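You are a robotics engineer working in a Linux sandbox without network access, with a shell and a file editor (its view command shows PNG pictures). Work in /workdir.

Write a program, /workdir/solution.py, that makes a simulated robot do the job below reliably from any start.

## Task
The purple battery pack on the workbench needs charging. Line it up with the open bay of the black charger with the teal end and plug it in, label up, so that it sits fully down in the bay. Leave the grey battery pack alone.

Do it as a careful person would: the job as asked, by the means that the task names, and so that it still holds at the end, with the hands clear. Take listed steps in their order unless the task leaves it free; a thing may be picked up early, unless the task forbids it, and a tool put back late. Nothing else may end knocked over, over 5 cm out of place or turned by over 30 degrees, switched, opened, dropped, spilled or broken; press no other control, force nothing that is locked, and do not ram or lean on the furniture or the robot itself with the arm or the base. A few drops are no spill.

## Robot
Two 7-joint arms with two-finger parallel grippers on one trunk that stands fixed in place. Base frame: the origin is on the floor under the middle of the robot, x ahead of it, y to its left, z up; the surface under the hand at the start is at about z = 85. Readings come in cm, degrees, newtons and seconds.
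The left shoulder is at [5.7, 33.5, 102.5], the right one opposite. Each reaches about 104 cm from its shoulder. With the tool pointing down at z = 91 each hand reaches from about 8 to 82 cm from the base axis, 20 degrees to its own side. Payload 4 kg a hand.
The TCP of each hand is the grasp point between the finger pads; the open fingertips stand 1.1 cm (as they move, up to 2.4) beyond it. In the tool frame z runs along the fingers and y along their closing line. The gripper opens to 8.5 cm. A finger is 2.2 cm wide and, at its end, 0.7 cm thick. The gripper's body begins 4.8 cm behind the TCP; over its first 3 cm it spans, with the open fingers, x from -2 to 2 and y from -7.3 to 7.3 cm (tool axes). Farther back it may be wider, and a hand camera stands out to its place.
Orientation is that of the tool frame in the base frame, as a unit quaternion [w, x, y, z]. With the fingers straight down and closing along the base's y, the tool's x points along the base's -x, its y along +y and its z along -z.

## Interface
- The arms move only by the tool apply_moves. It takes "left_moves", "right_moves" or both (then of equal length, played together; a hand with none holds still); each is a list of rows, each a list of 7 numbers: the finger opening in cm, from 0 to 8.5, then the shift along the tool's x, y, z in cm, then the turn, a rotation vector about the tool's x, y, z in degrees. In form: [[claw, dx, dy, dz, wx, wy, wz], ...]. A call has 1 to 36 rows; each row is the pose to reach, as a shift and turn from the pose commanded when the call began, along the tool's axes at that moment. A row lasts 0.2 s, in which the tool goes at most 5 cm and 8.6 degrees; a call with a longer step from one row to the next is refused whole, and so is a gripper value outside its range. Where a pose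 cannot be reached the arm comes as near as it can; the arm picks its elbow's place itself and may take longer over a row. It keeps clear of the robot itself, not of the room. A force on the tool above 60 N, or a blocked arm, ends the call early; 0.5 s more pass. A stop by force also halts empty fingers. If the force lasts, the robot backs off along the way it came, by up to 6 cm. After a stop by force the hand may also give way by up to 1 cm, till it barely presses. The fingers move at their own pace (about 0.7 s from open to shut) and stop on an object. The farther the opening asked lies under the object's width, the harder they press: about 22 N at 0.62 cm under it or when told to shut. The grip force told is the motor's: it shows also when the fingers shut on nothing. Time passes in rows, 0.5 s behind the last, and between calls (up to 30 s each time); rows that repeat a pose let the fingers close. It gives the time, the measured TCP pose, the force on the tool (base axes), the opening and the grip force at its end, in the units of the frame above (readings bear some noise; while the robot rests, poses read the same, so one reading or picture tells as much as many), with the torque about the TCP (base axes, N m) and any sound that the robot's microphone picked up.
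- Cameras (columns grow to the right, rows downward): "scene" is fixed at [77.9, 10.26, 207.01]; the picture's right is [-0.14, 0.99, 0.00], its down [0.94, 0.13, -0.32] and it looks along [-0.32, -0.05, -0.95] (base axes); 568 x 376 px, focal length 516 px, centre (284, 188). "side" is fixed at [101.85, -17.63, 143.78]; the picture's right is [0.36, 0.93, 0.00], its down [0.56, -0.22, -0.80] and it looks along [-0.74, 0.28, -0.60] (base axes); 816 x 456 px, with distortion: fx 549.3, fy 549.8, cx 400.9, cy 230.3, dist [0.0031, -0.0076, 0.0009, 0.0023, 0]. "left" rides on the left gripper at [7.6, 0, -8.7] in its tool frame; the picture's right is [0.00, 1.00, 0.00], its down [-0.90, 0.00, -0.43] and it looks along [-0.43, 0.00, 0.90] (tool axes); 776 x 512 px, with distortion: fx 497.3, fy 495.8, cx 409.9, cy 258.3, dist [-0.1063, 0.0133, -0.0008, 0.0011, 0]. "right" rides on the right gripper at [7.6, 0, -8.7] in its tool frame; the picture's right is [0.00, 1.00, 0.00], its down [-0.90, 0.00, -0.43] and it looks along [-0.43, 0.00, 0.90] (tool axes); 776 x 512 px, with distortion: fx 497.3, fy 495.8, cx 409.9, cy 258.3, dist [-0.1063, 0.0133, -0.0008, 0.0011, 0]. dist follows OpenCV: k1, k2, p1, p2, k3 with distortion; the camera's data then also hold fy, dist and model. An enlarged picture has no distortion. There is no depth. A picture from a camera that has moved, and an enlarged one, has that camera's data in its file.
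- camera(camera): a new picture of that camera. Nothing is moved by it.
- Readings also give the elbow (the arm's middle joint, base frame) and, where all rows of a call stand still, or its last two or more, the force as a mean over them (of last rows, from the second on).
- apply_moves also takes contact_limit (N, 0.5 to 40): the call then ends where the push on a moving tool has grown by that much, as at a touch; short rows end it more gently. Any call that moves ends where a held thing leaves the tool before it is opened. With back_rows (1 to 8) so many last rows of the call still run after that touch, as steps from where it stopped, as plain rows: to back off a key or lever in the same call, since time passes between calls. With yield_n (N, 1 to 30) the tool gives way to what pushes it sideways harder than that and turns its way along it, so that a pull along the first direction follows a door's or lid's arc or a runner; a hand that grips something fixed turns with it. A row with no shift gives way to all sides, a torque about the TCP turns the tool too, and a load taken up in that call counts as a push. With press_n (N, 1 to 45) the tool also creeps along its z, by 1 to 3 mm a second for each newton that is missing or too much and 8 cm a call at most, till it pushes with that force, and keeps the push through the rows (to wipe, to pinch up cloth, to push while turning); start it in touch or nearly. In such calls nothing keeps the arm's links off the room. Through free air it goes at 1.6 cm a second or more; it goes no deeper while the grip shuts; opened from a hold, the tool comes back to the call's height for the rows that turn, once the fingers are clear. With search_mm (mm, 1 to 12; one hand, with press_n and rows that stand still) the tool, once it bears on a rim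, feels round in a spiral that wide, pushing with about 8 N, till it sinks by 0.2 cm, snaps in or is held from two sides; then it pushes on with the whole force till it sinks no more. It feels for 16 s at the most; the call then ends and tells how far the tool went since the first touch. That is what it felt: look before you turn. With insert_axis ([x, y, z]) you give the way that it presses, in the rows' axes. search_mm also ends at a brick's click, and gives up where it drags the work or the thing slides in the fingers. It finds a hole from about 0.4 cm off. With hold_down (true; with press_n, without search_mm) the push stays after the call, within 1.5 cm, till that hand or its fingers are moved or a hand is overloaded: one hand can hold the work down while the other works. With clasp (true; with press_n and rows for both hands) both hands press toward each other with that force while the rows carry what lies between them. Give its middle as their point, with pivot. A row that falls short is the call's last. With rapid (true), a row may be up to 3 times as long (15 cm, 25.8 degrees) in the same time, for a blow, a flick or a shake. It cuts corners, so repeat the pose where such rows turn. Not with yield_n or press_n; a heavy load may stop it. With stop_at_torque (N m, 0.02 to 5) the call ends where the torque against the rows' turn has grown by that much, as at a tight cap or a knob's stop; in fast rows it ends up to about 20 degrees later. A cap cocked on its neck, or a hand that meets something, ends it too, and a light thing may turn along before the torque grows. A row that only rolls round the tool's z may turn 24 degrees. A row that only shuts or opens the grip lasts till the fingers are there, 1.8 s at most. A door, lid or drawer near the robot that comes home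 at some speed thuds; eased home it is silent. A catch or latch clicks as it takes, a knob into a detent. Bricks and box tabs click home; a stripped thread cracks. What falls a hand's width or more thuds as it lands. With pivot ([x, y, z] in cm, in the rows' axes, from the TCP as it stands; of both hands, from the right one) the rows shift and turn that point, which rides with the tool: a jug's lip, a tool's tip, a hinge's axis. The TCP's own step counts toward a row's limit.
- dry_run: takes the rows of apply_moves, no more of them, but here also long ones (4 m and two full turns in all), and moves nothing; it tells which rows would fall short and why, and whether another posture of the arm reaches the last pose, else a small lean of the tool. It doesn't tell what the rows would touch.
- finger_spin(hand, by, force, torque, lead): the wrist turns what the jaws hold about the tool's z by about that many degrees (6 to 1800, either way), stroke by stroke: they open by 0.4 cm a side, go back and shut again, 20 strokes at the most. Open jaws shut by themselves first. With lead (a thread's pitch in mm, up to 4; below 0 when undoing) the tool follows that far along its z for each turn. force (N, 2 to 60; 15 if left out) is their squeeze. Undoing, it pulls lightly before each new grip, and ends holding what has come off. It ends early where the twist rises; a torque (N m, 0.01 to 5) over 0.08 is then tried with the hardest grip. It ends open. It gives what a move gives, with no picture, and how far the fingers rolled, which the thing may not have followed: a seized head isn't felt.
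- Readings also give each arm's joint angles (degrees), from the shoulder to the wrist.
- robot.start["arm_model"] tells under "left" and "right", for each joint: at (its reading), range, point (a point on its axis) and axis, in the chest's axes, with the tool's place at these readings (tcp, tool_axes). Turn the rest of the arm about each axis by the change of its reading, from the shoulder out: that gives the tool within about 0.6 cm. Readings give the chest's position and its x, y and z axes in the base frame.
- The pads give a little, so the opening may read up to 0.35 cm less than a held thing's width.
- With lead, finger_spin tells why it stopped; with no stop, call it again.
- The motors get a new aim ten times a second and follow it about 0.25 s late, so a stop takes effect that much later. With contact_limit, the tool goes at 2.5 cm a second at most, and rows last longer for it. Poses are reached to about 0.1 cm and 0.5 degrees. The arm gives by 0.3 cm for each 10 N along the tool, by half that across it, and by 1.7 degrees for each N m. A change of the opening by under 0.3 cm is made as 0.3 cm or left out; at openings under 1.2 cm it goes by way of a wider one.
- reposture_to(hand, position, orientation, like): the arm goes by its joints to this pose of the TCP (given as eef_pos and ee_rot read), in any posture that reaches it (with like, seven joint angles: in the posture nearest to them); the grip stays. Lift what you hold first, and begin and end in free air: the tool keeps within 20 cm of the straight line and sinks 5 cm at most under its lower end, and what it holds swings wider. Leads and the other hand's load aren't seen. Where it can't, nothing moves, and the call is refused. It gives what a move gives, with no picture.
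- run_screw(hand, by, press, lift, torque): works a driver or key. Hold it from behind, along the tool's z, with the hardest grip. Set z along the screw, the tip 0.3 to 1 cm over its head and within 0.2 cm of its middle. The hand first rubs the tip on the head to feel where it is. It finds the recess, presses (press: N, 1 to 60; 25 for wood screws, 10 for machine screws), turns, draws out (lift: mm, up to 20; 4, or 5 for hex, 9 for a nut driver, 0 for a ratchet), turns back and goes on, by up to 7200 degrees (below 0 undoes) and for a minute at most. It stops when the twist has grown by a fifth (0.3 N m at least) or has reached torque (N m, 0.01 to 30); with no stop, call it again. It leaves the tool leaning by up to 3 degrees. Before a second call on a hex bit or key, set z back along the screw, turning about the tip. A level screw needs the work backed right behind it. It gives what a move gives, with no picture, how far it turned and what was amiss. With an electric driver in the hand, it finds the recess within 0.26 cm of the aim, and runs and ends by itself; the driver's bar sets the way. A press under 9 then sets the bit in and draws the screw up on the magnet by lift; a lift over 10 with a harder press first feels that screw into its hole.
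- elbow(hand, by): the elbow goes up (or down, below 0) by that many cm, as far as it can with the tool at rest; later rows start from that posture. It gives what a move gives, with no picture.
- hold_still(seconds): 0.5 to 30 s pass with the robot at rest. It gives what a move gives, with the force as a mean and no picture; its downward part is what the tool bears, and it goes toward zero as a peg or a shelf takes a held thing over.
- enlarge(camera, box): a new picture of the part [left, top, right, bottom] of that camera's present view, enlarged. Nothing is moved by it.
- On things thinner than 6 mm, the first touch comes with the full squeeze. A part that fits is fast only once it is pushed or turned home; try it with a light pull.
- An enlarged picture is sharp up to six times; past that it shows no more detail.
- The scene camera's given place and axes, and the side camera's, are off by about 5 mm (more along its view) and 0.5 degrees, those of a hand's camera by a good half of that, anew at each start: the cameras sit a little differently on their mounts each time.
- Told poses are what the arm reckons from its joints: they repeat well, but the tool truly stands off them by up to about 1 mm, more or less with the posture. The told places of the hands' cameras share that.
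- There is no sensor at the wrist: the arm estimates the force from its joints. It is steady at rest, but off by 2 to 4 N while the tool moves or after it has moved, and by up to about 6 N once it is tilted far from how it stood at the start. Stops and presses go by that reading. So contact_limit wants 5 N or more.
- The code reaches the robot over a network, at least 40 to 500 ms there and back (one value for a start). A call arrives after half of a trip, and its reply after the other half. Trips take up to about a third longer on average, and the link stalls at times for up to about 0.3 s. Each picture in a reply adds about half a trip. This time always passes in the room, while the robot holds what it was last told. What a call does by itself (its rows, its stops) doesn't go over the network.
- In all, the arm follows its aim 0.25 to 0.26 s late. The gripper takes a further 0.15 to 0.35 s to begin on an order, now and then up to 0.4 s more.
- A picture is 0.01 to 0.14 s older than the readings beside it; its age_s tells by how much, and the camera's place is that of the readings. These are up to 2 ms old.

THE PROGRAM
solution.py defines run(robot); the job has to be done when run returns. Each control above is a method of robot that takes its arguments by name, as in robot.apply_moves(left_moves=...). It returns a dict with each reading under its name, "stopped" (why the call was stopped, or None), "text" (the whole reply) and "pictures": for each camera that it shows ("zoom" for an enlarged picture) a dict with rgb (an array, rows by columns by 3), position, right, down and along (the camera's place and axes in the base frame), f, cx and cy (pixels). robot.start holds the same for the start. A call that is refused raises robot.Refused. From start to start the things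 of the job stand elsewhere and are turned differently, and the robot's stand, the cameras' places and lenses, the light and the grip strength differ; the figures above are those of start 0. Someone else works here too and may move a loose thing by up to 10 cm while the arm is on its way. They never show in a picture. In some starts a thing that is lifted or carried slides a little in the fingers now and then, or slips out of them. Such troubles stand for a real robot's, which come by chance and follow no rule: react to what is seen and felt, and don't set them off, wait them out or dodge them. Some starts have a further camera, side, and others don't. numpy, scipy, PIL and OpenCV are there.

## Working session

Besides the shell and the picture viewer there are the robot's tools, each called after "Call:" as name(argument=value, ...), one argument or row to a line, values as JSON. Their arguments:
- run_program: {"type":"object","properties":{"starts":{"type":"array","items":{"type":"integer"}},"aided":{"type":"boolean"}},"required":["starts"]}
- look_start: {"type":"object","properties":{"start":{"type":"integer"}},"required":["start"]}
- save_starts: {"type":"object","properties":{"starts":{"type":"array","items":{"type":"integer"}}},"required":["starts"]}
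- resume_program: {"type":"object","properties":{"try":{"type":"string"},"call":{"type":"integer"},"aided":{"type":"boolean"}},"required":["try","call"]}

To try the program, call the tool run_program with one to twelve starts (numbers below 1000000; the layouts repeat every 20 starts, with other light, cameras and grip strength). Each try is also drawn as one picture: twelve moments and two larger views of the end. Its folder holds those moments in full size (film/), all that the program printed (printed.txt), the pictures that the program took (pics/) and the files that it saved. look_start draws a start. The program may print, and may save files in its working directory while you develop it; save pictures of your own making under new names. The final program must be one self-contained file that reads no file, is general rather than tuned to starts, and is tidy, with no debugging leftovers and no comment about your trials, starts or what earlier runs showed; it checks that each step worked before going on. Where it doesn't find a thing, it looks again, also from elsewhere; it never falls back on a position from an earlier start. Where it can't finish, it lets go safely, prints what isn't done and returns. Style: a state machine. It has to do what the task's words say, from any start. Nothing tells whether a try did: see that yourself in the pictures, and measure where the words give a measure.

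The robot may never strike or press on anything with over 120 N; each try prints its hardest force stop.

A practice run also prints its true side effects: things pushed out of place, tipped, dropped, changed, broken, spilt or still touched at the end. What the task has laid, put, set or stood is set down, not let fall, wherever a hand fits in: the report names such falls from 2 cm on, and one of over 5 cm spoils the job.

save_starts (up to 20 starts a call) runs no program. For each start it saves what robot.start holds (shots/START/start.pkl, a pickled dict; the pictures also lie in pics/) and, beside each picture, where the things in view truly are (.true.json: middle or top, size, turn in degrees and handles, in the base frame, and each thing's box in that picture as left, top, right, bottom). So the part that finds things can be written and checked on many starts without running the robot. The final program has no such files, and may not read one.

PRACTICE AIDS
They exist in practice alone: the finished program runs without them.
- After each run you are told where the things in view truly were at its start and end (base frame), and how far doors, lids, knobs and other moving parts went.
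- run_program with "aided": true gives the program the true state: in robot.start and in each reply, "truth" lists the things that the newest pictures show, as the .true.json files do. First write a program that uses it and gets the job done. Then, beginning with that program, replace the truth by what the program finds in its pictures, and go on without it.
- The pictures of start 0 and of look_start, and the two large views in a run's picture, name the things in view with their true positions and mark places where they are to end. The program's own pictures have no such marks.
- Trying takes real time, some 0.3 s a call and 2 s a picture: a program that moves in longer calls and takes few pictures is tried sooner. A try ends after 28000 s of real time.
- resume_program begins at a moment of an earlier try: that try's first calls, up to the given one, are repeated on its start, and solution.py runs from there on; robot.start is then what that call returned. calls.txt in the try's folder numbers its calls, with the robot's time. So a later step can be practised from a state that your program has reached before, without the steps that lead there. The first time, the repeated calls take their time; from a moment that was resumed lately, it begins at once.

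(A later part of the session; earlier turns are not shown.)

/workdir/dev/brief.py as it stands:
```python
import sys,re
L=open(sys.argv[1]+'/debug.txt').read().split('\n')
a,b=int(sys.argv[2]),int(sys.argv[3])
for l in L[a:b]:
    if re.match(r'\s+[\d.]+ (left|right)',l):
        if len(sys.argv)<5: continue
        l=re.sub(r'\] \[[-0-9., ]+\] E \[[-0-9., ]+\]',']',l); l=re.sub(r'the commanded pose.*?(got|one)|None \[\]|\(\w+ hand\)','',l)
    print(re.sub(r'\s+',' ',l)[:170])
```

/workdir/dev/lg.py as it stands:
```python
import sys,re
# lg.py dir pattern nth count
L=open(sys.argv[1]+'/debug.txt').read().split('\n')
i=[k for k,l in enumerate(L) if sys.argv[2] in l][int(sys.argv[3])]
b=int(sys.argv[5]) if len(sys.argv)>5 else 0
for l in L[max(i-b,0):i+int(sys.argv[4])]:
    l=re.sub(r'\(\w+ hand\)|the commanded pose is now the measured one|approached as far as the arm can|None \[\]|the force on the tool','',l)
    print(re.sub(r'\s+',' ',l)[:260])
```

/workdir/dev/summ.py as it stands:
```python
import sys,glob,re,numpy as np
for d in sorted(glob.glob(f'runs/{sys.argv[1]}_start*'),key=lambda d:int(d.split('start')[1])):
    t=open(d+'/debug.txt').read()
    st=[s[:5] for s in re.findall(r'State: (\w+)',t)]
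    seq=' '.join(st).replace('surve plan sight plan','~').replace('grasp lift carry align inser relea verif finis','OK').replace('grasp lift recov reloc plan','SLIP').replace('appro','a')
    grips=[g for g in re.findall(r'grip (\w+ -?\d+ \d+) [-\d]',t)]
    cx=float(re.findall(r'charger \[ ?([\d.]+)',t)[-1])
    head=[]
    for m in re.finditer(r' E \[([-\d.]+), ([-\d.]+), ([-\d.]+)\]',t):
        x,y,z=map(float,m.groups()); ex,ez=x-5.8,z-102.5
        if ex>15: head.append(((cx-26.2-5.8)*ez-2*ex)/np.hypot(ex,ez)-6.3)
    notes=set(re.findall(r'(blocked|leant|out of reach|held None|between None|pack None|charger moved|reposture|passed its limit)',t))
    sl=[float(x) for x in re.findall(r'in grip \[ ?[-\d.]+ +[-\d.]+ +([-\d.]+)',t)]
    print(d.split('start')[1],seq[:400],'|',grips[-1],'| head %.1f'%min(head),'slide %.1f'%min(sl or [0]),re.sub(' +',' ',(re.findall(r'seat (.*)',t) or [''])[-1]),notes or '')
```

Call:
run_program(
  starts=[307],
)

```text
start 307: the program ran to its end; ended at 92 s after 56 calls; force stops 0; side effects: none; picture: runs/023_start307/film.png
truly, at the start (base frame, cm): purple battery pack middle [62.7, -0.4, 87.7], turned -63.0 degrees; charger bay top [43.0, 2.0, 88.0], turned 90.0 degrees; oil jug middle [46.0, -18.0, 90.5], turned -180.0 degrees; battery charger plug middle [30.2, 11.0, 97.0], turned 90.0 degrees; beeswax block middle [53.0, -10.0, 86.1], turned 90.0 degrees; hand brush middle [60.5, -24.9, 88.9], turned 90.0 degrees; new deal batten middle [35.0, -27.0, 86.7], turned 90.0 degrees; battery charger middle [45.0, 2.0, 87.7], turned 90.0 degrees; oil pot middle [49.0, -33.0, 87.5], turned 90.0 degrees; battery charger cord middle [33.2, 8.3, 87.4]; disc sander plug middle [30.2, 37.0, 97.0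], turned 90.0 degrees; scouring sponge middle [68.0, -10.0, 86.6]; disc sander middle [58.5, 31.7, 97.6], turned 90.0 degrees; sanding disc middle [60.9, 31.0, 99.5], turned to -0.0 degrees (shut 0.0, open 360.0); paint brush middle [69.0, -26.0, 85.8], turned 90.0 degrees; disc sander cord middle [35.0, 34.8, 87.2]
truly, at the end (base frame, cm): purple battery pack middle [43.2, 2.1, 90.8], turned 90.0 degrees; charger bay top [43.1, 2.0, 88.0], turned 90.0 degrees; disc sander plug middle [30.2, 37.0, 97.0], turned 90.0 degrees; disc sander middle [58.5, 31.7, 97.6], turned 90.0 degrees; sanding disc middle [60.9, 31.0, 99.5], turned to -0.0 degrees (shut 0.0, open 360.0); battery charger plug middle [30.2, 11.0, 97.0], turned 90.0 degrees; disc sander cord middle [35.0, 34.8, 87.2]; new deal batten middle [35.0, -27.0, 86.7], turned 90.0 degrees; oil jug middle [46.0, -18.0, 90.5], turned -180.0 degrees; oil pot middle [49.0, -33.0, 87.5], turned 90.0 degrees; hand brush middle [60.5, -24.9, 88.9], turned 90.0 degrees; rough pine board middle [45.0, -55.0, 85.9], turned 90.0 degrees; battery charger cord middle [33.2, 8.3, 87.4]
truly, parts that move: sanding disc turns from 0 (shut) to 360 (open) degrees: -0 at the start, -0 to -0 on the way, -0 at the end; moisture meter key slides from 0 (shut) to 2 (open) mm: -0 at the start, -0 to -0 on the way, -0 at the end
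The pack slipped out of the fingers.
The purple pack sits fully down in the charger, label up, its arrow to the teal end.
```

View /workdir/runs/023_start307/film.png

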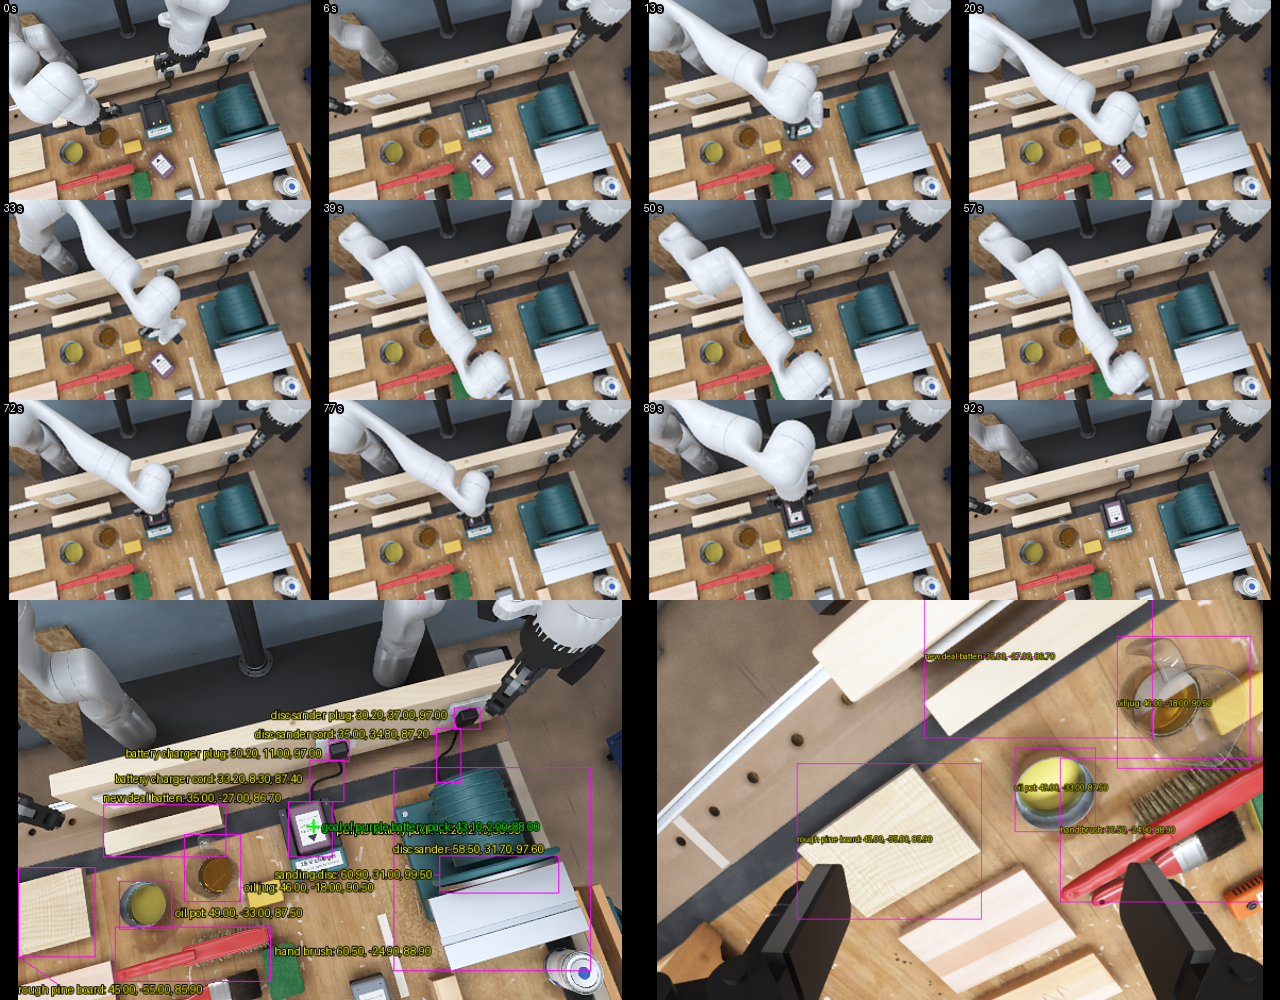

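Call:
run_program(
  starts=[308,309,310,311,312,313,314,315,317,318,319,420],
)

```text
start 308: the program ran to its end; ended at 71 s after 37 calls; force stops 0; side effects: none; picture: runs/024_start308/film.png
truly, at the start (base frame, cm): purple battery pack middle [62.6, -2.9, 87.7], turned 94.0 degrees; charger bay top [43.0, -3.0, 88.0], turned 90.0 degrees; battery charger plug middle [30.2, 6.0, 97.0], turned 90.0 degrees; sanding disc middle [61.0, 26.0, 99.5], turned to -0.0 degrees (shut 0.0, open 360.0); disc sander middle [58.5, 26.6, 97.6], turned 90.0 degrees; disc sander plug middle [30.2, 32.0, 97.0], turned 90.0 degrees; battery charger cord middle [33.2, 3.2, 87.4]; oil jug middle [46.0, -23.0, 90.5], turned -180.0 degrees; disc sander cord middle [35.1, 29.8, 87.2]; battery charger middle [45.0, -3.0, 87.7], turned 90.0 degrees; new deal batten middle [35.0, -32.0, 86.7], turned 90.0 degrees; beeswax block middle [53.0, -15.0, 86.1], turned 90.0 degrees; hand brush middle [60.5, -30.0, 88.9], turned 90.0 degrees; stirring stick middle [71.0, 6.5, 85.2], turned 90.0 degrees; oil pot middle [49.0, -38.0, 87.5], turned 90.0 degrees; scouring sponge middle [68.0, -15.0, 86.6]
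truly, at the end (base frame, cm): purple battery pack middle [43.1, -3.0, 90.8], turned 90.0 degrees; charger bay top [43.1, -3.0, 88.0], turned 90.0 degrees; disc sander plug middle [30.2, 32.0, 97.0], turned 90.0 degrees; disc sander middle [58.5, 26.6, 97.6], turned 90.0 degrees; sanding disc middle [61.0, 26.0, 99.5], turned to -0.0 degrees (shut 0.0, open 360.0); disc sander cord middle [35.1, 29.8, 87.2]; oil jug middle [46.0, -23.0, 90.5], turned -180.0 degrees; new deal batten middle [35.0, -32.0, 86.7], turned 90.0 degrees; oil pot middle [49.0, -38.0, 87.5], turned 90.0 degrees; battery charger plug middle [30.2, 6.0, 97.0], turned 90.0 degrees; hand brush middle [60.5, -30.0, 88.9], turned 90.0 degrees; beeswax block middle [53.0, -15.0, 86.1], turned 90.0 degrees; rough pine board middle [45.0, -60.0, 85.9], turned 90.0 degrees
truly, parts that move: sanding disc turns from 0 (shut) to 360 (open) degrees: -0 at the start, -0 to -0 on the way, -0 at the end; moisture meter key slides from 0 (shut) to 2 (open) mm: -0 at the start, -0 to -0 on the way, -0 at the end
The purple pack sits fully down in the charger, label up, its arrow to the teal end.

start 309: the program ran to its end; ended at 85 s after 48 calls; force stops 0; side effects: none; picture: runs/024_start309/film.png
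truly, at the start (base frame, cm): purple battery pack middle [65.0, -2.9, 87.7], turned -92.0 degrees; charger bay top [48.1, -3.0, 88.0], turned 90.0 degrees; battery charger plug middle [35.2, 6.0, 97.0], turned 90.0 degrees; oil jug middle [51.0, -23.0, 90.5], turned -180.0 degrees; disc sander plug middle [35.2, 32.0, 97.0], turned 90.0 degrees; new deal batten middle [40.0, -32.0, 86.7], turned 90.0 degrees; battery charger middle [50.0, -3.0, 87.7], turned 90.0 degrees; beeswax block middle [58.0, -15.0, 86.1], turned 90.0 degrees; battery charger cord middle [38.2, 3.3, 87.4]; hand brush middle [65.5, -29.9, 88.9], turned 90.0 degrees; oil pot middle [54.0, -38.0, 87.5], turned 90.0 degrees; disc sander cord middle [40.0, 29.8, 87.2]; disc sander middle [63.5, 26.7, 97.6], turned 90.0 degrees; sanding disc middle [65.9, 26.0, 99.5], turned to -0.0 degrees (shut 0.0, open 360.0); scouring sponge middle [73.0, -15.0, 86.6]; paint brush middle [74.0, -31.0, 85.8], turned 90.0 degrees
truly, at the end (base frame, cm): purple battery pack middle [48.1, -2.9, 90.8], turned 90.0 degrees; charger bay top [48.1, -3.0, 88.0], turned 90.0 degrees; disc sander plug middle [35.2, 32.0, 97.0], turned 90.0 degrees; disc sander cord middle [40.0, 29.8, 87.2]; new deal batten middle [40.0, -32.0, 86.7], turned 90.0 degrees; oil jug middle [51.0, -23.0, 90.5], turned -180.0 degrees; disc sander middle [63.5, 26.7, 97.6], turned 90.0 degrees; battery charger plug middle [35.2, 6.0, 97.0], turned 90.0 degrees; sanding disc middle [65.9, 26.0, 99.5], turned to -0.0 degrees (shut 0.0, open 360.0); oil pot middle [54.0, -38.0, 87.5], turned 90.0 degrees; hand brush middle [65.5, -29.9, 88.9], turned 90.0 degrees; beeswax block middle [58.0, -15.0, 86.1], turned 90.0 degrees
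truly, parts that move: sanding disc turns from 0 (shut) to 360 (open) degrees: -0 at the start, -0 to -0 on the way, -0 at the end; moisture meter key slides from 0 (shut) to 2 (open) mm: -0 at the start, -0 to -0 on the way, -0 at the end
The purple pack sits fully down in the charger, label up, its arrow to the teal end.

start 310: the program ran to its end; ended at 87 s after 42 calls; force stops 0; side effects: none; picture: runs/024_start310/film.png
truly, at the start (base frame, cm): purple battery pack middle [60.9, -3.9, 87.7], turned 37.0 degrees; charger bay top [43.0, -3.0, 88.0], turned 90.0 degrees; disc sander plug middle [30.2, 32.0, 97.0], turned 90.0 degrees; battery charger plug middle [30.2, 6.0, 97.0], turned 90.0 degrees; disc sander middle [58.5, 26.6, 97.6], turned 90.0 degrees; sanding disc middle [61.0, 26.0, 99.5], turned to -0.0 degrees (shut 0.0, open 360.0); oil jug middle [46.0, -23.0, 90.5], turned -180.0 degrees; disc sander cord middle [35.1, 29.8, 87.2]; battery charger cord middle [33.2, 3.2, 87.4]; new deal batten middle [35.0, -32.0, 86.7], turned 90.0 degrees; beeswax block middle [53.0, -15.0, 86.1], turned 90.0 degrees; hand brush middle [60.5, -30.0, 88.9], turned 90.0 degrees; battery charger middle [45.0, -3.0, 87.7], turned 90.0 degrees; oil pot middle [49.0, -38.0, 87.5], turned 90.0 degrees; scouring sponge middle [68.0, -15.0, 86.6]; paint brush middle [69.0, -31.0, 85.8], turned 90.0 degrees
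truly, at the end (base frame, cm): purple battery pack middle [43.1, -3.0, 90.8], turned 90.0 degrees; charger bay top [43.1, -3.0, 88.0], turned 90.0 degrees; disc sander plug middle [30.2, 32.0, 97.0], turned 90.0 degrees; disc sander middle [58.5, 26.6, 97.6], turned 90.0 degrees; sanding disc middle [61.0, 26.0, 99.5], turned to -0.0 degrees (shut 0.0, open 360.0); disc sander cord middle [35.1, 29.8, 87.2]; oil jug middle [46.0, -23.0, 90.5], turned -180.0 degrees; new deal batten middle [35.0, -32.0, 86.7], turned 90.0 degrees; oil pot middle [49.0, -38.0, 87.5], turned 90.0 degrees; battery charger plug middle [30.2, 6.0, 97.0], turned 90.0 degrees; hand brush middle [60.5, -30.0, 88.9], turned 90.0 degrees; beeswax block middle [53.0, -15.0, 86.1], turned 90.0 degrees; rough pine board middle [45.0, -60.0, 85.9], turned 90.0 degrees
truly, parts that move: sanding disc turns from 0 (shut) to 360 (open) degrees: -0 at the start, -0 to -0 on the way, -0 at the end; moisture meter key slides from 0 (shut) to 2 (open) mm: -0 at the start, -0 to -0 on the way, -0 at the end
The purple pack sits fully down in the charger, label up, its arrow to the teal end.

start 311: the program ran to its end; ended at 72 s after 41 calls; force stops 0; side effects: none; picture: runs/024_start311/film.png
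truly, at the start (base frame, cm): purple battery pack middle [66.3, -1.5, 87.7], turned -166.0 degrees; charger bay top [48.1, -3.0, 88.0], turned 90.0 degrees; battery charger plug middle [35.2, 6.0, 97.0], turned 90.0 degrees; disc sander plug middle [35.2, 32.0, 97.0], turned 90.0 degrees; battery charger cord middle [38.2, 3.3, 87.4]; oil jug middle [51.0, -23.0, 90.5], turned -180.0 degrees; battery charger middle [50.0, -3.0, 87.7], turned 90.0 degrees; disc sander cord middle [40.0, 29.8, 87.2]; disc sander middle [63.5, 26.7, 97.6], turned 90.0 degrees; new deal batten middle [40.0, -32.0, 86.7], turned 90.0 degrees; sanding disc middle [65.9, 26.0, 99.5], turned to -0.0 degrees (shut 0.0, open 360.0); beeswax block middle [58.0, -15.0, 86.1], turned 90.0 degrees; hand brush middle [65.5, -29.9, 88.9], turned 90.0 degrees; oil pot middle [54.0, -38.0, 87.5], turned 90.0 degrees
truly, at the end (base frame, cm): purple battery pack middle [48.2, -3.0, 90.8], turned 90.0 degrees; charger bay top [48.1, -3.0, 88.0], turned 90.0 degrees; disc sander plug middle [35.2, 32.0, 97.0], turned 90.0 degrees; disc sander cord middle [40.0, 29.8, 87.2]; new deal batten middle [40.0, -32.0, 86.7], turned 90.0 degrees; oil jug middle [51.0, -23.0, 90.5], turned -180.0 degrees; disc sander middle [63.5, 26.7, 97.6], turned 90.0 degrees; battery charger plug middle [35.2, 6.0, 97.0], turned 90.0 degrees; sanding disc middle [65.9, 26.0, 99.5], turned to -0.0 degrees (shut 0.0, open 360.0); oil pot middle [54.0, -38.0, 87.5], turned 90.0 degrees; hand brush middle [65.5, -29.9, 88.9], turned 90.0 degrees
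truly, parts that move: sanding disc turns from 0 (shut) to 360 (open) degrees: -0 at the start, -0 to -0 on the way, -0 at the end; moisture meter key slides from 0 (shut) to 2 (open) mm: -0 at the start, -0 to -0 on the way, -0 at the end
The purple pack sits fully down in the charger, label up, its arrow to the teal end.

start 312: the program ran to its end; ended at 84 s after 46 calls; force stops 0; side effects: none; picture: runs/024_start312/film.png
truly, at the start (base frame, cm): purple battery pack middle [65.9, -3.8, 87.7], turned -48.0 degrees; charger bay top [48.0, -3.0, 88.0], turned 90.0 degrees; battery charger plug middle [35.2, 6.0, 97.0], turned 90.0 degrees; disc sander plug middle [35.2, 32.0, 97.0], turned 90.0 degrees; disc sander middle [63.5, 26.6, 97.6], turned 90.0 degrees; oil jug middle [51.0, -23.0, 90.5], turned -180.0 degrees; sanding disc middle [66.0, 26.0, 99.5], turned to -0.0 degrees (shut 0.0, open 360.0); disc sander cord middle [40.1, 29.8, 87.2]; new deal batten middle [40.0, -32.0, 86.7], turned 90.0 degrees; battery charger cord middle [38.2, 3.2, 87.4]; oil pot middle [54.0, -38.0, 87.5], turned 90.0 degrees; beeswax block middle [58.0, -15.0, 86.1], turned 90.0 degrees; battery charger middle [50.0, -3.0, 87.7], turned 90.0 degrees; hand brush middle [65.5, -30.0, 88.9], turned 90.0 degrees
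truly, at the end (base frame, cm): purple battery pack middle [48.0, -3.0, 90.8], turned 90.0 degrees; charger bay top [48.1, -3.0, 88.0], turned 90.0 degrees; disc sander plug middle [35.2, 32.0, 97.0], turned 90.0 degrees; disc sander cord middle [40.1, 29.8, 87.2]; new deal batten middle [40.0, -32.0, 86.7], turned 90.0 degrees; oil jug middle [51.0, -23.0, 90.5], turned -180.0 degrees; disc sander middle [63.5, 26.6, 97.6], turned 90.0 degrees; battery charger plug middle [35.2, 6.0, 97.0], turned 90.0 degrees; sanding disc middle [66.0, 26.0, 99.5], turned to -0.0 degrees (shut 0.0, open 360.0); oil pot middle [54.0, -38.0, 87.5], turned 90.0 degrees; hand brush middle [65.5, -30.0, 88.9], turned 90.0 degrees
truly, parts that move: sanding disc turns from 0 (shut) to 360 (open) degrees: -0 at the start, -0 to -0 on the way, -0 at the end; moisture meter key slides from 0 (shut) to 2 (open) mm: -0 at the start, -0 to -0 on the way, -0 at the end
The purple pack sits fully down in the charger, label up, its arrow to the teal end.

start 313: the program ran to its end; ended at 78 s after 50 calls; force stops 0; side effects: none; picture: runs/024_start313/film.png
truly, at the start (base frame, cm): purple battery pack middle [64.0, -1.3, 87.7], turned 176.0 degrees; charger bay top [48.1, -3.0, 88.0], turned 90.0 degrees; battery charger plug middle [35.2, 6.0, 97.0], turned 90.0 degrees; oil jug middle [51.0, -23.0, 90.5], turned -180.0 degrees; disc sander plug middle [35.2, 32.0, 97.0], turned 90.0 degrees; battery charger cord middle [38.2, 3.3, 87.4]; battery charger middle [50.0, -3.0, 87.7], turned 90.0 degrees; beeswax block middle [58.0, -15.0, 86.1], turned 90.0 degrees; new deal batten middle [40.0, -32.0, 86.7], turned 90.0 degrees; disc sander cord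 middle [40.0, 29.8, 87.2]; hand brush middle [65.5, -29.9, 88.9], turned 90.0 degrees; disc sander middle [63.5, 26.7, 97.6], turned 90.0 degrees; sanding disc middle [65.9, 26.0, 99.5], turned to -0.0 degrees (shut 0.0, open 360.0); oil pot middle [54.0, -38.0, 87.5], turned 90.0 degrees; scouring sponge middle [73.0, -15.0, 86.6]; paint brush middle [74.0, -31.0, 85.8], turned 90.0 degrees
truly, at the end (base frame, cm): purple battery pack middle [48.1, -2.9, 90.8], turned 90.0 degrees; charger bay top [48.1, -3.0, 88.0], turned 90.0 degrees; disc sander plug middle [35.2, 32.0, 97.0], turned 90.0 degrees; disc sander cord middle [40.0, 29.8, 87.2]; new deal batten middle [40.0, -32.0, 86.7], turned 90.0 degrees; oil jug middle [51.0, -23.0, 90.5], turned -180.0 degrees; disc sander middle [63.5, 26.7, 97.6], turned 90.0 degrees; battery charger plug middle [35.2, 6.0, 97.0], turned 90.0 degrees; sanding disc middle [65.9, 26.0, 99.5], turned to -0.0 degrees (shut 0.0, open 360.0); oil pot middle [54.0, -38.0, 87.5], turned 90.0 degrees; hand brush middle [65.5, -29.9, 88.9], turned 90.0 degrees
truly, parts that move: sanding disc turns from 0 (shut) to 360 (open) degrees: -0 at the start, -0 to -0 on the way, -0 at the end
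The pack slipped out of the fingers.
The purple pack sits fully down in the charger, label up, its arrow to the teal end.

start 314: the program ran to its end; ended at 66 s after 40 calls; force stops 0; side effects: none; picture: runs/024_start314/film.png
truly, at the start (base frame, cm): purple battery pack middle [71.1, -9.0, 87.7], turned 150.0 degrees; charger bay top [48.1, -8.0, 88.0], turned 90.0 degrees; battery charger plug middle [35.2, 1.0, 97.0], turned 90.0 degrees; disc sander plug middle [35.2, 27.0, 97.0], turned 90.0 degrees; oil jug middle [51.0, -28.0, 90.5], turned -180.0 degrees; new deal batten middle [40.0, -37.0, 86.7], turned 90.0 degrees; battery charger cord middle [38.2, -1.7, 87.4]; disc sander cord middle [40.0, 24.8, 87.2]; battery charger middle [50.0, -8.0, 87.7], turned 90.0 degrees; disc sander middle [63.5, 21.7, 97.6], turned 90.0 degrees; beeswax block middle [58.0, -20.0, 86.1], turned 90.0 degrees; sanding disc middle [66.0, 21.0, 99.5], turned to -0.0 degrees (shut 0.0, open 360.0); oil pot middle [54.0, -43.0, 87.5], turned 90.0 degrees; hand brush middle [65.5, -34.9, 88.9], turned 90.0 degrees; scouring sponge middle [73.0, -20.0, 86.6]
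truly, at the end (base frame, cm): purple battery pack middle [48.2, -8.0, 90.8], turned 90.0 degrees; charger bay top [48.1, -8.0, 88.0], turned 90.0 degrees; disc sander plug middle [35.2, 27.0, 97.0], turned 90.0 degrees; new deal batten middle [40.0, -37.0, 86.7], turned 90.0 degrees; oil jug middle [51.0, -28.0, 90.5], turned -180.0 degrees; disc sander cord middle [40.0, 24.8, 87.2]; disc sander middle [63.5, 21.7, 97.6], turned 90.0 degrees; sanding disc middle [66.0, 21.0, 99.5], turned to -0.0 degrees (shut 0.0, open 360.0); oil pot middle [54.0, -43.0, 87.5], turned 90.0 degrees; battery charger plug middle [35.2, 1.0, 97.0], turned 90.0 degrees; hand brush middle [65.5, -34.9, 88.9], turned 90.0 degrees; beeswax block middle [58.0, -20.0, 86.1], turned 90.0 degrees; battery charger middle [50.0, -8.0, 87.7], turned 90.0 degrees
truly, parts that move: sanding disc turns from 0 (shut) to 360 (open) degrees: -0 at the start, -0 to -0 on the way, -0 at the end
The purple pack sits fully down in the charger, label up, its arrow to the teal end.

start 315: the program ran to its end; ended at 102 s after 65 calls; force stops 0; side effects: none; picture: runs/024_start315/film.png
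truly, at the start (base frame, cm): purple battery pack middle [65.4, -8.0, 87.7], turned 9.0 degrees; charger bay top [48.1, -8.0, 88.0], turned 90.0 degrees; battery charger plug middle [35.2, 1.0, 97.0], turned 90.0 degrees; disc sander plug middle [35.2, 27.0, 97.0], turned 90.0 degrees; oil jug middle [51.0, -28.0, 90.5], turned -180.0 degrees; new deal batten middle [40.0, -37.0, 86.7], turned 90.0 degrees; battery charger cord middle [38.2, -1.7, 87.4]; disc sander cord middle [40.0, 24.8, 87.2]; battery charger middle [50.0, -8.0, 87.7], turned 90.0 degrees; beeswax block middle [58.0, -20.0, 86.1], turned 90.0 degrees; disc sander middle [63.5, 21.7, 97.6], turned 90.0 degrees; oil pot middle [54.0, -43.0, 87.5], turned 90.0 degrees; sanding disc middle [66.0, 21.0, 99.5], turned to -0.0 degrees (shut 0.0, open 360.0); hand brush middle [65.5, -34.9, 88.9], turned 90.0 degrees; scouring sponge middle [73.0, -20.0, 86.6]
truly, at the end (base frame, cm): purple battery pack middle [48.1, -8.0, 90.8], turned 90.0 degrees; charger bay top [48.1, -8.0, 88.0], turned 90.0 degrees; disc sander plug middle [35.2, 27.0, 97.0], turned 90.0 degrees; new deal batten middle [40.0, -37.0, 86.7], turned 90.0 degrees; oil jug middle [51.0, -28.0, 90.5], turned -180.0 degrees; disc sander cord middle [40.0, 24.8, 87.2]; disc sander middle [63.5, 21.7, 97.6], turned 90.0 degrees; sanding disc middle [66.0, 21.0, 99.5], turned to -0.0 degrees (shut 0.0, open 360.0); oil pot middle [54.0, -43.0, 87.5], turned 90.0 degrees; battery charger plug middle [35.2, 1.0, 97.0], turned 90.0 degrees; hand brush middle [65.5, -34.9, 88.9], turned 90.0 degrees; beeswax block middle [58.0, -20.0, 86.1], turned 90.0 degrees; battery charger middle [50.0, -8.0, 87.7], turned 90.0 degrees
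truly, parts that move: sanding disc turns from 0 (shut) to 360 (open) degrees: -0 at the start, -0 to -0 on the way, -0 at the end; moisture meter key slides from 0 (shut) to 2 (open) mm: -0 at the start, -0 to -0 on the way, -0 at the end
The pack slipped out of the fingers.
The purple pack sits fully down in the charger, label up, its arrow to the teal end.

start 317: the program ran to its end; ended at 67 s after 42 calls; force stops 0; side effects: none; picture: runs/024_start317/film.png
truly, at the start (base frame, cm): purple battery pack middle [65.8, 1.0, 87.7], turned 133.0 degrees; charger bay top [48.0, 2.0, 88.0], turned 90.0 degrees; battery charger plug middle [35.2, 11.0, 97.0], turned 90.0 degrees; disc sander plug middle [35.2, 37.0, 97.0], turned 90.0 degrees; battery charger cord middle [38.2, 8.2, 87.4]; oil jug middle [51.0, -18.0, 90.5], turned -180.0 degrees; new deal batten middle [40.0, -27.0, 86.7], turned 90.0 degrees; disc sander cord middle [40.1, 34.8, 87.2]; battery charger middle [50.0, 2.0, 87.7], turned 90.0 degrees; disc sander middle [63.5, 31.6, 97.6], turned 90.0 degrees; beeswax block middle [58.0, -10.0, 86.1], turned 90.0 degrees; sanding disc middle [66.0, 31.0, 99.5], turned to -0.0 degrees (shut 0.0, open 360.0); hand brush middle [65.5, -25.0, 88.9], turned 90.0 degrees; oil pot middle [54.0, -33.0, 87.5], turned 90.0 degrees
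truly, at the end (base frame, cm): purple battery pack middle [48.1, 2.0, 90.8], turned 90.0 degrees; charger bay top [48.1, 2.0, 88.0], turned 90.0 degrees; disc sander plug middle [35.2, 37.0, 97.0], turned 90.0 degrees; battery charger plug middle [35.2, 11.0, 97.0], turned 90.0 degrees; disc sander cord middle [40.1, 34.8, 87.2]; new deal batten middle [40.0, -27.0, 86.7], turned 90.0 degrees; disc sander middle [63.5, 31.6, 97.6], turned 90.0 degrees; sanding disc middle [66.0, 31.0, 99.5], turned to -0.0 degrees (shut 0.0, open 360.0); oil jug middle [51.0, -18.0, 90.5], turned -180.0 degrees; oil pot middle [54.0, -33.0, 87.5], turned 90.0 degrees; battery charger cord middle [38.2, 8.2, 87.4]; rough pine board middle [50.0, -55.0, 85.9], turned 90.0 degrees; hand brush middle [65.5, -25.0, 88.9], turned 90.0 degrees
truly, parts that move: sanding disc turns from 0 (shut) to 360 (open) degrees: -0 at the start, -0 to -0 on the way, -0 at the end; moisture meter key slides from 0 (shut) to 2 (open) mm: -0 at the start, -0 to -0 on the way, -0 at the end
The purple pack sits fully down in the charger, label up, its arrow to the teal end.

start 318: the program ran to its end; ended at 97 s after 42 calls; force stops 0; side effects: none; picture: runs/024_start318/film.png
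truly, at the start (base frame, cm): purple battery pack middle [62.3, -2.9, 87.7], turned -77.0 degrees; charger bay top [43.0, -3.0, 88.0], turned 90.0 degrees; battery charger plug middle [30.2, 6.0, 97.0], turned 90.0 degrees; oil jug middle [46.0, -23.0, 90.5], turned -180.0 degrees; disc sander plug middle [30.2, 32.0, 97.0], turned 90.0 degrees; battery charger cord middle [33.2, 3.2, 87.4]; beeswax block middle [53.0, -15.0, 86.1], turned 90.0 degrees; disc sander middle [58.5, 26.6, 97.6], turned 90.0 degrees; hand brush middle [60.5, -30.0, 88.9], turned 90.0 degrees; new deal batten middle [35.0, -32.0, 86.7], turned 90.0 degrees; sanding disc middle [61.0, 26.0, 99.5], turned to -0.0 degrees (shut 0.0, open 360.0); battery charger middle [45.0, -3.0, 87.7], turned 90.0 degrees; disc sander cord middle [35.1, 29.8, 87.2]; oil pot middle [49.0, -38.0, 87.5], turned 90.0 degrees; scouring sponge middle [68.0, -15.0, 86.6]; paint brush middle [69.0, -31.0, 85.8], turned 90.0 degrees
truly, at the end (base frame, cm): purple battery pack middle [43.0, -2.9, 90.8], turned 90.0 degrees; charger bay top [43.1, -3.0, 88.0], turned 90.0 degrees; disc sander plug middle [30.2, 32.0, 97.0], turned 90.0 degrees; disc sander middle [58.5, 26.6, 97.6], turned 90.0 degrees; sanding disc middle [61.0, 26.0, 99.5], turned to -0.0 degrees (shut 0.0, open 360.0); disc sander cord middle [35.1, 29.8, 87.2]; oil jug middle [46.0, -23.0, 90.5], turned -180.0 degrees; new deal batten middle [35.0, -32.0, 86.7], turned 90.0 degrees; oil pot middle [49.0, -38.0, 87.5], turned 90.0 degrees; battery charger plug middle [30.2, 6.0, 97.0], turned 90.0 degrees; hand brush middle [60.5, -30.0, 88.9], turned 90.0 degrees; beeswax block middle [53.0, -15.0, 86.1], turned 90.0 degrees; rough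 pine board middle [45.0, -60.0, 85.9], turned 90.0 degrees
truly, parts that move: sanding disc turns from 0 (shut) to 360 (open) degrees: -0 at the start, -0 to -0 on the way, -0 at the end; moisture meter key slides from 0 (shut) to 2 (open) mm: -0 at the start, -0 to -0 on the way, -0 at the end
The purple pack sits fully down in the charger, label up, its arrow to the teal end.

start 319: the program ran to its end; ended at 88 s after 43 calls; force stops 0; side effects: none; picture: runs/024_start319/film.png
truly, at the start (base frame, cm): purple battery pack middle [67.4, -0.6, 87.7], turned 128.0 degrees; charger bay top [48.1, -3.0, 88.0], turned 90.0 degrees; battery charger plug middle [35.2, 6.0, 97.0], turned 90.0 degrees; oil jug middle [51.0, -23.0, 90.5], turned -180.0 degrees; disc sander plug middle [35.2, 32.0, 97.0], turned 90.0 degrees; new deal batten middle [40.0, -32.0, 86.7], turned 90.0 degrees; battery charger cord middle [38.2, 3.3, 87.4]; beeswax block middle [58.0, -15.0, 86.1], turned 90.0 degrees; battery charger middle [50.0, -3.0, 87.7], turned 90.0 degrees; hand brush middle [65.5, -29.9, 88.9], turned 90.0 degrees; oil pot middle [54.0, -38.0, 87.5], turned 90.0 degrees; disc sander cord middle [40.0, 29.8, 87.2]; disc sander middle [63.5, 26.7, 97.6], turned 90.0 degrees; sanding disc middle [65.9, 26.0, 99.5], turned to -0.0 degrees (shut 0.0, open 360.0); scouring sponge middle [73.0, -15.0, 86.6]; paint brush middle [74.0, -31.0, 85.8], turned 90.0 degrees
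truly, at the end (base frame, cm): purple battery pack middle [48.2, -2.9, 90.8], turned 90.0 degrees; charger bay top [48.1, -3.0, 88.0], turned 90.0 degrees; disc sander plug middle [35.2, 32.0, 97.0], turned 90.0 degrees; disc sander cord middle [40.0, 29.8, 87.2]; new deal batten middle [40.0, -32.0, 86.7], turned 90.0 degrees; oil jug middle [51.0, -23.0, 90.5], turned -180.0 degrees; disc sander middle [63.5, 26.7, 97.6], turned 90.0 degrees; battery charger plug middle [35.2, 6.0, 97.0], turned 90.0 degrees; sanding disc middle [65.9, 26.0, 99.5], turned to -0.0 degrees (shut 0.0, open 360.0); oil pot middle [54.0, -38.0, 87.5], turned 90.0 degrees; hand brush middle [65.5, -29.9, 88.9], turned 90.0 degrees
truly, parts that move: sanding disc turns from 0 (shut) to 360 (open) degrees: -0 at the start, -0 to -0 on the way, -0 at the end; moisture meter key slides from 0 (shut) to 2 (open) mm: -0 at the start, -0 to -0 on the way, -0 at the end
The purple pack sits fully down in the charger, label up, its arrow to the teal end.

start 420: the program ran to its end; ended at 72 s after 40 calls; force stops 0; side effects: none; picture: runs/024_start420/film.png
truly, at the start (base frame, cm): purple battery pack middle [63.6, -0.2, 87.7], turned 4.0 degrees; charger bay top [48.0, 2.0, 88.0], turned 90.0 degrees; battery charger plug middle [35.2, 11.0, 97.0], turned 90.0 degrees; oil jug middle [51.0, -18.0, 90.5], turned -180.0 degrees; battery charger cord middle [38.2, 8.3, 87.4]; disc sander plug middle [35.2, 37.0, 97.0], turned 90.0 degrees; battery charger middle [50.0, 2.0, 87.7], turned 90.0 degrees; new deal batten middle [40.0, -27.0, 86.7], turned 90.0 degrees; disc sander middle [63.5, 31.7, 97.6], turned 90.0 degrees; beeswax block middle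 [58.0, -10.0, 86.1], turned 90.0 degrees; sanding disc middle [65.9, 31.0, 99.5], turned to -0.0 degrees (shut 0.0, open 360.0); disc sander cord middle [40.0, 34.8, 87.2]; hand brush middle [65.5, -24.9, 88.9], turned 90.0 degrees; oil pot middle [54.0, -33.0, 87.5], turned 90.0 degrees; scouring sponge middle [73.0, -10.0, 86.6]; paint brush middle [74.0, -26.0, 85.8], turned 90.0 degrees
truly, at the end (base frame, cm): purple battery pack middle [48.1, 2.0, 90.8], turned 90.0 degrees; charger bay top [48.1, 2.0, 88.0], turned 90.0 degrees; disc sander plug middle [35.2, 37.0, 97.0], turned 90.0 degrees; battery charger plug middle [35.2, 11.0, 97.0], turned 90.0 degrees; disc sander cord middle [40.0, 34.8, 87.2]; new deal batten middle [40.0, -27.0, 86.7], turned 90.0 degrees; disc sander middle [63.5, 31.7, 97.6], turned 90.0 degrees; sanding disc middle [65.9, 31.0, 99.5], turned to -0.0 degrees (shut 0.0, open 360.0); oil jug middle [51.0, -18.0, 90.5], turned -180.0 degrees; oil pot middle [54.0, -33.0, 87.5], turned 90.0 degrees; battery charger cord middle [38.2, 8.3, 87.4]; rough pine board middle [50.0, -55.0, 85.9], turned 90.0 degrees; hand brush middle [65.5, -24.9, 88.9], turned 90.0 degrees
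truly, parts that move: sanding disc turns from 0 (shut) to 360 (open) degrees: -0 at the start, -0 to -0 on the way, -0 at the end
The purple pack sits fully down in the charger, label up, its arrow to the teal end.
```

```bash
cd /workdir && cp dev/vision.py dev/vision_v4.py && cp dev/control.py dev/control_v4.py && grep -v '# DEBUG$' solution.py | awk 'length>120{print NR": "length": "$0}'; python dev/summ.py 024 | cut -c1-260
```

```text
152: 136:             keep = ((self.sample(near, across[:, 0]) > 0.5) & (self.sample(tint, across[:, -1]) < 0.6 * self.sample(tint, across[:, 0]))
153: 125:                     & (profile[:, -1] > 1.2 * profile[:, 0] + 10) & (self.sample(within, points + 2 * reach * inward) > 0.5))
201: 130:             weight = np.sqrt(40 / len(edge)) * (np.abs(miss) < 3 * softness + 2 * np.median(np.abs(miss))) * (np.abs(along) < 1.2)
735: 121:         charger = track_label(view, CHARGER, self.charger, STANDING) or find_label(view, CHARGER, self.charger, STANDING)
308 ~ a OK | right 180 0 | head 4.3 slide -0.0 [ 0.05 0.04 -0.04] [ 0. 0. -0.2] 
309 ~ a plan a OK | right 0 10 | head 5.6 slide -0.0 [ 0.03 0.04 -0.02] [0. 0. 0.2] 
310 ~ a OK | right 180 0 | head 5.1 slide -0.0 [0.03 0.1 0.01] [0. 0. 0.2] 
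311 ~ a OK | right 180 10 | head 5.0 slide -0.1 [ 0.07 0.03 -0. ] [0. 0. 0.2] 
312 ~ a OK | right 0 0 | head 5.2 slide -0.7 [-0.03 0.02 0.02] [0. 0. 0.1] 
313 ~ a SLIP a OK | right 180 10 | head 7.0 slide -1.1 [0.04 0.06 0. ] [ 0. 0. -0.2] 
314 ~ a OK | right 180 10 | head 5.5 slide -0.1 [ 0.18 -0.04 -0.04] [ 0. 0. -0.] 
315 ~ a grasp lift carry recov reloc plan a slide reloc plan a OK | right 180 0 | head 6.9 slide -0.7 [ 0.03 0.07 -0.04] [0. 0. 0.1] {'reposture'}
317 ~ a OK | left 180 10 | head 6.6 slide -0.8 [ 0.02 -0.01 0.02] [0. 0. 0.2] 
318 ~ a OK | right 0 0 | head 4.4 slide -1.1 [-0.04 0.06 0.01] [ 0. 0. -0.] 
319 ~ a plan a OK | right 180 10 | head 6.3 slide -0.1 [ 0.1 0.08 -0. ] [ 0. 0. -0.4] 
420 ~ a OK | left 180 0 | head 5.3 slide -0.0 [ 0.06 0.02 -0.01] [ 0. 0. -0.1] 
```

```bash
cd /workdir && cat dev/summ.py && cat dev/h_drop.py && for s in 310 318 319; do echo == $s; grep State runs/024_start$s/debug.txt | cut -d' ' -f2 | tr '\n' ' '; echo; done
```

```text
import sys,glob,re,numpy as np
for d in sorted(glob.glob(f'runs/{sys.argv[1]}_start*'),key=lambda d:int(d.split('start')[1])):
    t=open(d+'/debug.txt').read()
    st=[s[:5] for s in re.findall(r'State: (\w+)',t)]
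    seq=' '.join(st).replace('surve plan sight plan','~').replace('grasp lift carry align inser relea verif finis','OK').replace('grasp lift recov reloc plan','SLIP').replace('appro','a')
    grips=[g for g in re.findall(r'grip (\w+ -?\d+ \d+) [-\d]',t)]
    cx=float(re.findall(r'charger \[ ?([\d.]+)',t)[-1])
    head=[]
    for m in re.finditer(r' E \[([-\d.]+), ([-\d.]+), ([-\d.]+)\]',t):
        x,y,z=map(float,m.groups()); ex,ez=x-5.8,z-102.5
        if ex>15: head.append(((cx-26.2-5.8)*ez-2*ex)/np.hypot(ex,ez)-6.3)
    notes=set(re.findall(r'(blocked|leant|out of reach|held None|between None|pack None|charger moved|reposture|passed its limit)',t))
    sl=[float(x) for x in re.findall(r'in grip \[ ?[-\d.]+ +[-\d.]+ +([-\d.]+)',t)]
    print(d.split('start')[1],seq[:400],'|',grips[-1],'| head %.1f'%min(head),'slide %.1f'%min(sl or [0]),re.sub(' +',' ',(re.findall(r'seat (.*)',t) or [''])[-1]),notes or '')


import json
SCENARIOS = ["edge", "bay", "any", "edge", "any"]
class Dropper(Job):
    """Practice only: lets the pack go at awkward places, then the job has to go on."""
    def __init__(self, robot):
        super().__init__(robot)
        self.rng = np.random.default_rng(int(abs(robot.start["right_eef_pos"][0] * 1000 + robot.start["left_eef_pos"][1] * 77)) + SEED)
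        self.todo = list(SCENARIOS)

    @property
    def carry_height(self):
        return self.charger.p[2] + CLEARANCE + self.lie.height

    def over_bay(self, yaw):
        return at_height(Pose(turn("z", yaw), self.seat.p), self.carry_height)

    def tell(self):
        rep = self.robot.camera(camera=self.arm.name)
        things = rep["truth"]["things"] if isinstance(rep["truth"], dict) else rep["truth"]
        for t in things:
            if "purple" in t["name"]:
                dbg("TRUTH", (np.array(t["centre"]) - self.seat.p * [1, 1, 0]).round(1), "yaw", t["yaw"], "tilt", t["tilt"])

    def plan(self):
        if self.grip is not None and self.sighted_by:
            self.tell()
        return super().plan()

    def carry(self):
        if not self.todo or (self.lie is not UPRIGHT and self.todo[0] != "any"):
            return super().carry()
        kind, arm, rng = self.todo.pop(0), self.arm, self.rng
        self.visits.clear()
        self.bring_pack(at_height(self.pack, self.carry_height))
        self.bring_pack(self.over_bay(self.pack.yaw))
        yaw, y = self.pack.yaw + rng.uniform(-25, 25), rng.uniform(-1.5, 1.5)
        if kind == "edge":
            x = rng.uniform(1.5, 4.5)
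        elif kind == "bay":
            x, yaw, y = rng.uniform(-9, -3), self.charger.yaw + rng.choice([0, 0, 180]) + rng.uniform(-20, 20), rng.uniform(-2.5, 2.5)
        elif kind == "any":
            x = rng.choice([rng.uniform(1.5, 4), rng.uniform(-8, -3)])
        else:
            x, y, yaw = PLACES[kind](rng, self)
        if abs(arm.wrist_roll(Pose(turn("z", yaw), self.seat.p) * self.held.inverse())) > 160:
            yaw += 180
        self.bring_pack(self.over_bay(yaw))
        goal = at_height(Pose(turn("z", yaw), self.charger.at([x, y, 0])), self.carry_height)
        self.bring_pack(goal)
        dbg("DROP", kind, self.lie.size, round(x + 7.2, 1), round(y, 1), round(wrap(yaw - self.charger.yaw)))
        if kind in PLACES and arm.reading("opening") > 4:
            self.bring_pack(at_height(goal, BENCH + self.lie.height - 1), contact_limit=TOUCH)
            self.pack = arm.pose * self.held
            arm.grip(self.lie.width + 0.6)
            self.held = None
            arm.move(arm.pose.shifted(6 * UP))
            arm.grip(OPEN)
            return self.survey
        arm.grip(OPEN)
        return self.recover

    def tip_over(self):
        dbg("TIP", self.lie.size, self.lie.facing)
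        return super().tip_over()


def against(rng, job):
    yaw = rng.choice([90, -90]) + rng.uniform(-12, 12)
    return 2.25 + 3.3 * abs(np.sin(np.radians(yaw))) + max(1.2 * abs(np.cos(np.radians(yaw))) + 1.3, 4.65 * abs(np.cos(np.radians(yaw))) + 0.2), rng.uniform(-3, 3), yaw

PLACES = {"against": against,
          "far": lambda rng, job: (rng.uniform(14, 17), rng.uniform(-2, 2), rng.uniform(-180, 180)),
          "sander": lambda rng, job: (rng.uniform(8, 13), rng.uniform(7, 9), rng.uniform(-180, 180))}
SEED = 3

def run(robot):
    Dropper(robot).run()
== 310
survey plan sight_charger plan approach grasp lift carry align insert release verify finish 
== 318
survey plan sight_charger plan approach grasp lift carry align insert release verify finish 
== 319
survey plan sight_charger plan approach plan approach grasp lift carry align insert release verify finish 
```

```bash
cd /workdir && python dev/brief.py runs/023_start307 0 400 2>/dev/null | grep -n -A14 -m1 "State: grasp" | cut -c1-330; python dev/lg.py runs/024_start313 "State: lift" 1 8 | cut -c1-400; python dev/lg.py runs/024_start315 "State: lift" 1 30 | cut -c1-300
```

```text
14:State: grasp
15- between [62.68 -0.35 90.4 ] [ -0.2 -0.2 -152.7]
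16-State: lift
17- held [62.63 -0.26 90.4 ] [ -0.1 -0.3 -152.5] in grip [-0.07 -0.07 -0.04] [-0.2 -0.3 0.3]
18-State: recover
19-State: relocate
20- pack [62.66 -0.07 90.38] [ -0.1 -0.3 -152.5]
21- seat [19.7 -2.14 -3.12] [ 0. 0. -152.7]
22-State: plan
23- grip right 0 0 0.6
24-State: approach
25- pack [62.68 -0.06 90.38] [ 0.1 -0.3 -152.4]
26-State: grasp
27- between [62.72 -0.04 90.39] [ -0.2 -0.2 -152.5]
28-State: lift
State: lift
 held [64.32 -1.42 90.36] [-0.1 -0.1 85.8] in grip [-0.01 -0.05 -0.13] [-0.4 0.2 -0.1]
 50.4 right [64.17, -1.36, 98.33] -94.2 6.59 [-0.2, 0.8, -4.1] [23.5, 49.8, -2.3, 41.8, -7.2, 83.6, 61.4] E [35.69, -20.7, 129.69] 
 held [64.22 -1.38 99.27] [-0.1 0. 85.8] in grip [-0.01 -0.05 -0.15] [-0.3 0.1 0. ]
State: carry
 52.9 right [48.07, -3.02, 98.42] -94.2 6.59 [0.8, 1.2, -4.2] [28.3, 27.0, -3.1, 83.7, -7.7, 63.8, 57.9] E [23.08, -24.41, 140.01] 
 held [48.1 -3.04 99.43] [-0.1 -0. 85.8] in grip [-0.01 -0.03 -0.08] [-0.3 0. 0. ]
 56.6 right [48.16, -2.92, 98.43] -179.7 6.59 [-0.2, 0.2, -4.1] [53.4, 26.0, 22.0, 86.8, -4.8, 60.2, -31.9] E [17.58, -18.4, 140.2] 
State: lift
 held [64.46 -8.06 90.34] [ -0.1 0.1 -80.4] in grip [ 0.02 -0.11 -0.05] [-0.2 0.1 0.4]
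 73.9 right [64.57, -8.06, 98.12] 99.2 6.59 [-0.1, -0.6, -4.4] [30.5, 50.7, 23.6, 41.1, -18.1, 90.8, -96.0] E [34.5, -16.89, 128.91] 
 held [64.48 -8.04 99.29] [ -0.3 0.1 -80.4] in grip [-0.03 -0.09 -0.03] [-0.2 0.1 0.3]
State: carry
 76.4 right [48.08, -8.24, 98.32] 99.3 6.59 [0.9, 0.8, -5.5] [45.9, 28.1, 24.7, 83.1, -12.1, 71.5, -100.7] E [20.39, -19.0, 139.49] 
 held [47.99 -8.25 99.47] [ -0.3 0.1 -80.5] in grip [-0. -0.1 -0.05] [-0.2 0.2 0.2]
 80.1 right [47.91, -8.0, 98.23] -179.7 6.59 [-0.2, 0.4, -5.1] [34.2, 26.9, 5.5, 83.2, -2.6, 69.6, -28.2] E [22.1, -22.7, 140.01] 
 held [47.78 -8.05 99.38] [-0.2 -0.2 0.6] in grip [-0.12 -0.05 -0.05] [-0.3 0.1 0.2]
State: align
 held [47.78 -8.05 99.38] [-0.2 -0.2 0.5] in grip [-0.12 -0.04 -0.05] [-0.3 0.1 0.2]
 charger [55.15 -8.08 90.46] [-0. 0. 0.4]
 off [-0.16 0.08 3.02] 0.3
 82.1 right [48.05, -8.13, 95.22] -179.8 6.59 [0.7, -0.3, -4.3] [33.6, 28.4, 5.2, 86.6, -3.1, 64.5, -27.6] E [23.01, -22.31, 139.39] 
 held [47.9 -8.17 96.39] [ 0.3 -0.2 0.5] in grip [-0.14 -0.02 -0.02] [-0.3 0.1 0.2]
 charger [55.11 -8.08 90.47] [ 0. -0. 0.4]
 off [-0.01 -0.04 0.02] 0.4
State: insert
 84.9 right [48.07, -8.0, 92.32] -179.8 6.59 [-1.3, -1.0, -2.9] [34.5, 30.7, 6.2, 88.7, -3.7, 60.8, -27.1] E [24.01, -21.2, 138.59] stopped in row 10 : changed by as much as was asked; the commanded pose now lies on the row's line, as far along as the tool got
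 held [47.93 -8.05 93.47] [0. 0.3 0.5] in grip [-0.14 -0.05 -0.05] [-0.1 0.2 0.3]
 off [0.02 0.07 0. ] [0. 0.3 0.1]
 87.2 right [48.12, -8.02, 92.32] -179.9 6.59 [-3.9, -1.6, 10.1] [34.4, 30.7, 6.2, 88.6, -3.8, 60.8, -27.1] E [24.13, -21.29, 138.61] 
State: release
 89.4 right [48.11, -8.03, 92.32] -179.8 8.5 [-1.3, -1.3, -0.2] [34.4, 30.7, 6.2, 88.7, -3.7, 60.8, -27.1] E [24.13, -21.29, 138.61] 
 90.9 right [48.1, -8.08, 96.59] -179.8 8.5 [-1.3, 1.2, -1.2] [34.5, 28.1, 6.3, 84.5, -3.3, 67.6, -27.5] E [22.7, -22.19, 139.59] 
State: verify
 92.3 right [46.35, -8.16, 103.01] -179.8 8.5 [-1.4, 1.5, 1.6] [35.4, 23.4, 6.2, 79.8, -2.6, 76.9, -29.0] E [20.0, -23.7, 141.1] 
 pack [47.99 -8.06 93.47] [0.2 0.3 0.4]
 93.9 right [54.39, -8.17, 102.81] -179.9 8.5 [-0.6, 1.5, -1.1] [30.4, 33.4, 6.7, 63.6, -3.8, 83.2, -24.2] E [26.29, -21.71, 137.51] 
 charger [55.16 -8.1 90.51] [0. 0. 0.3]
```

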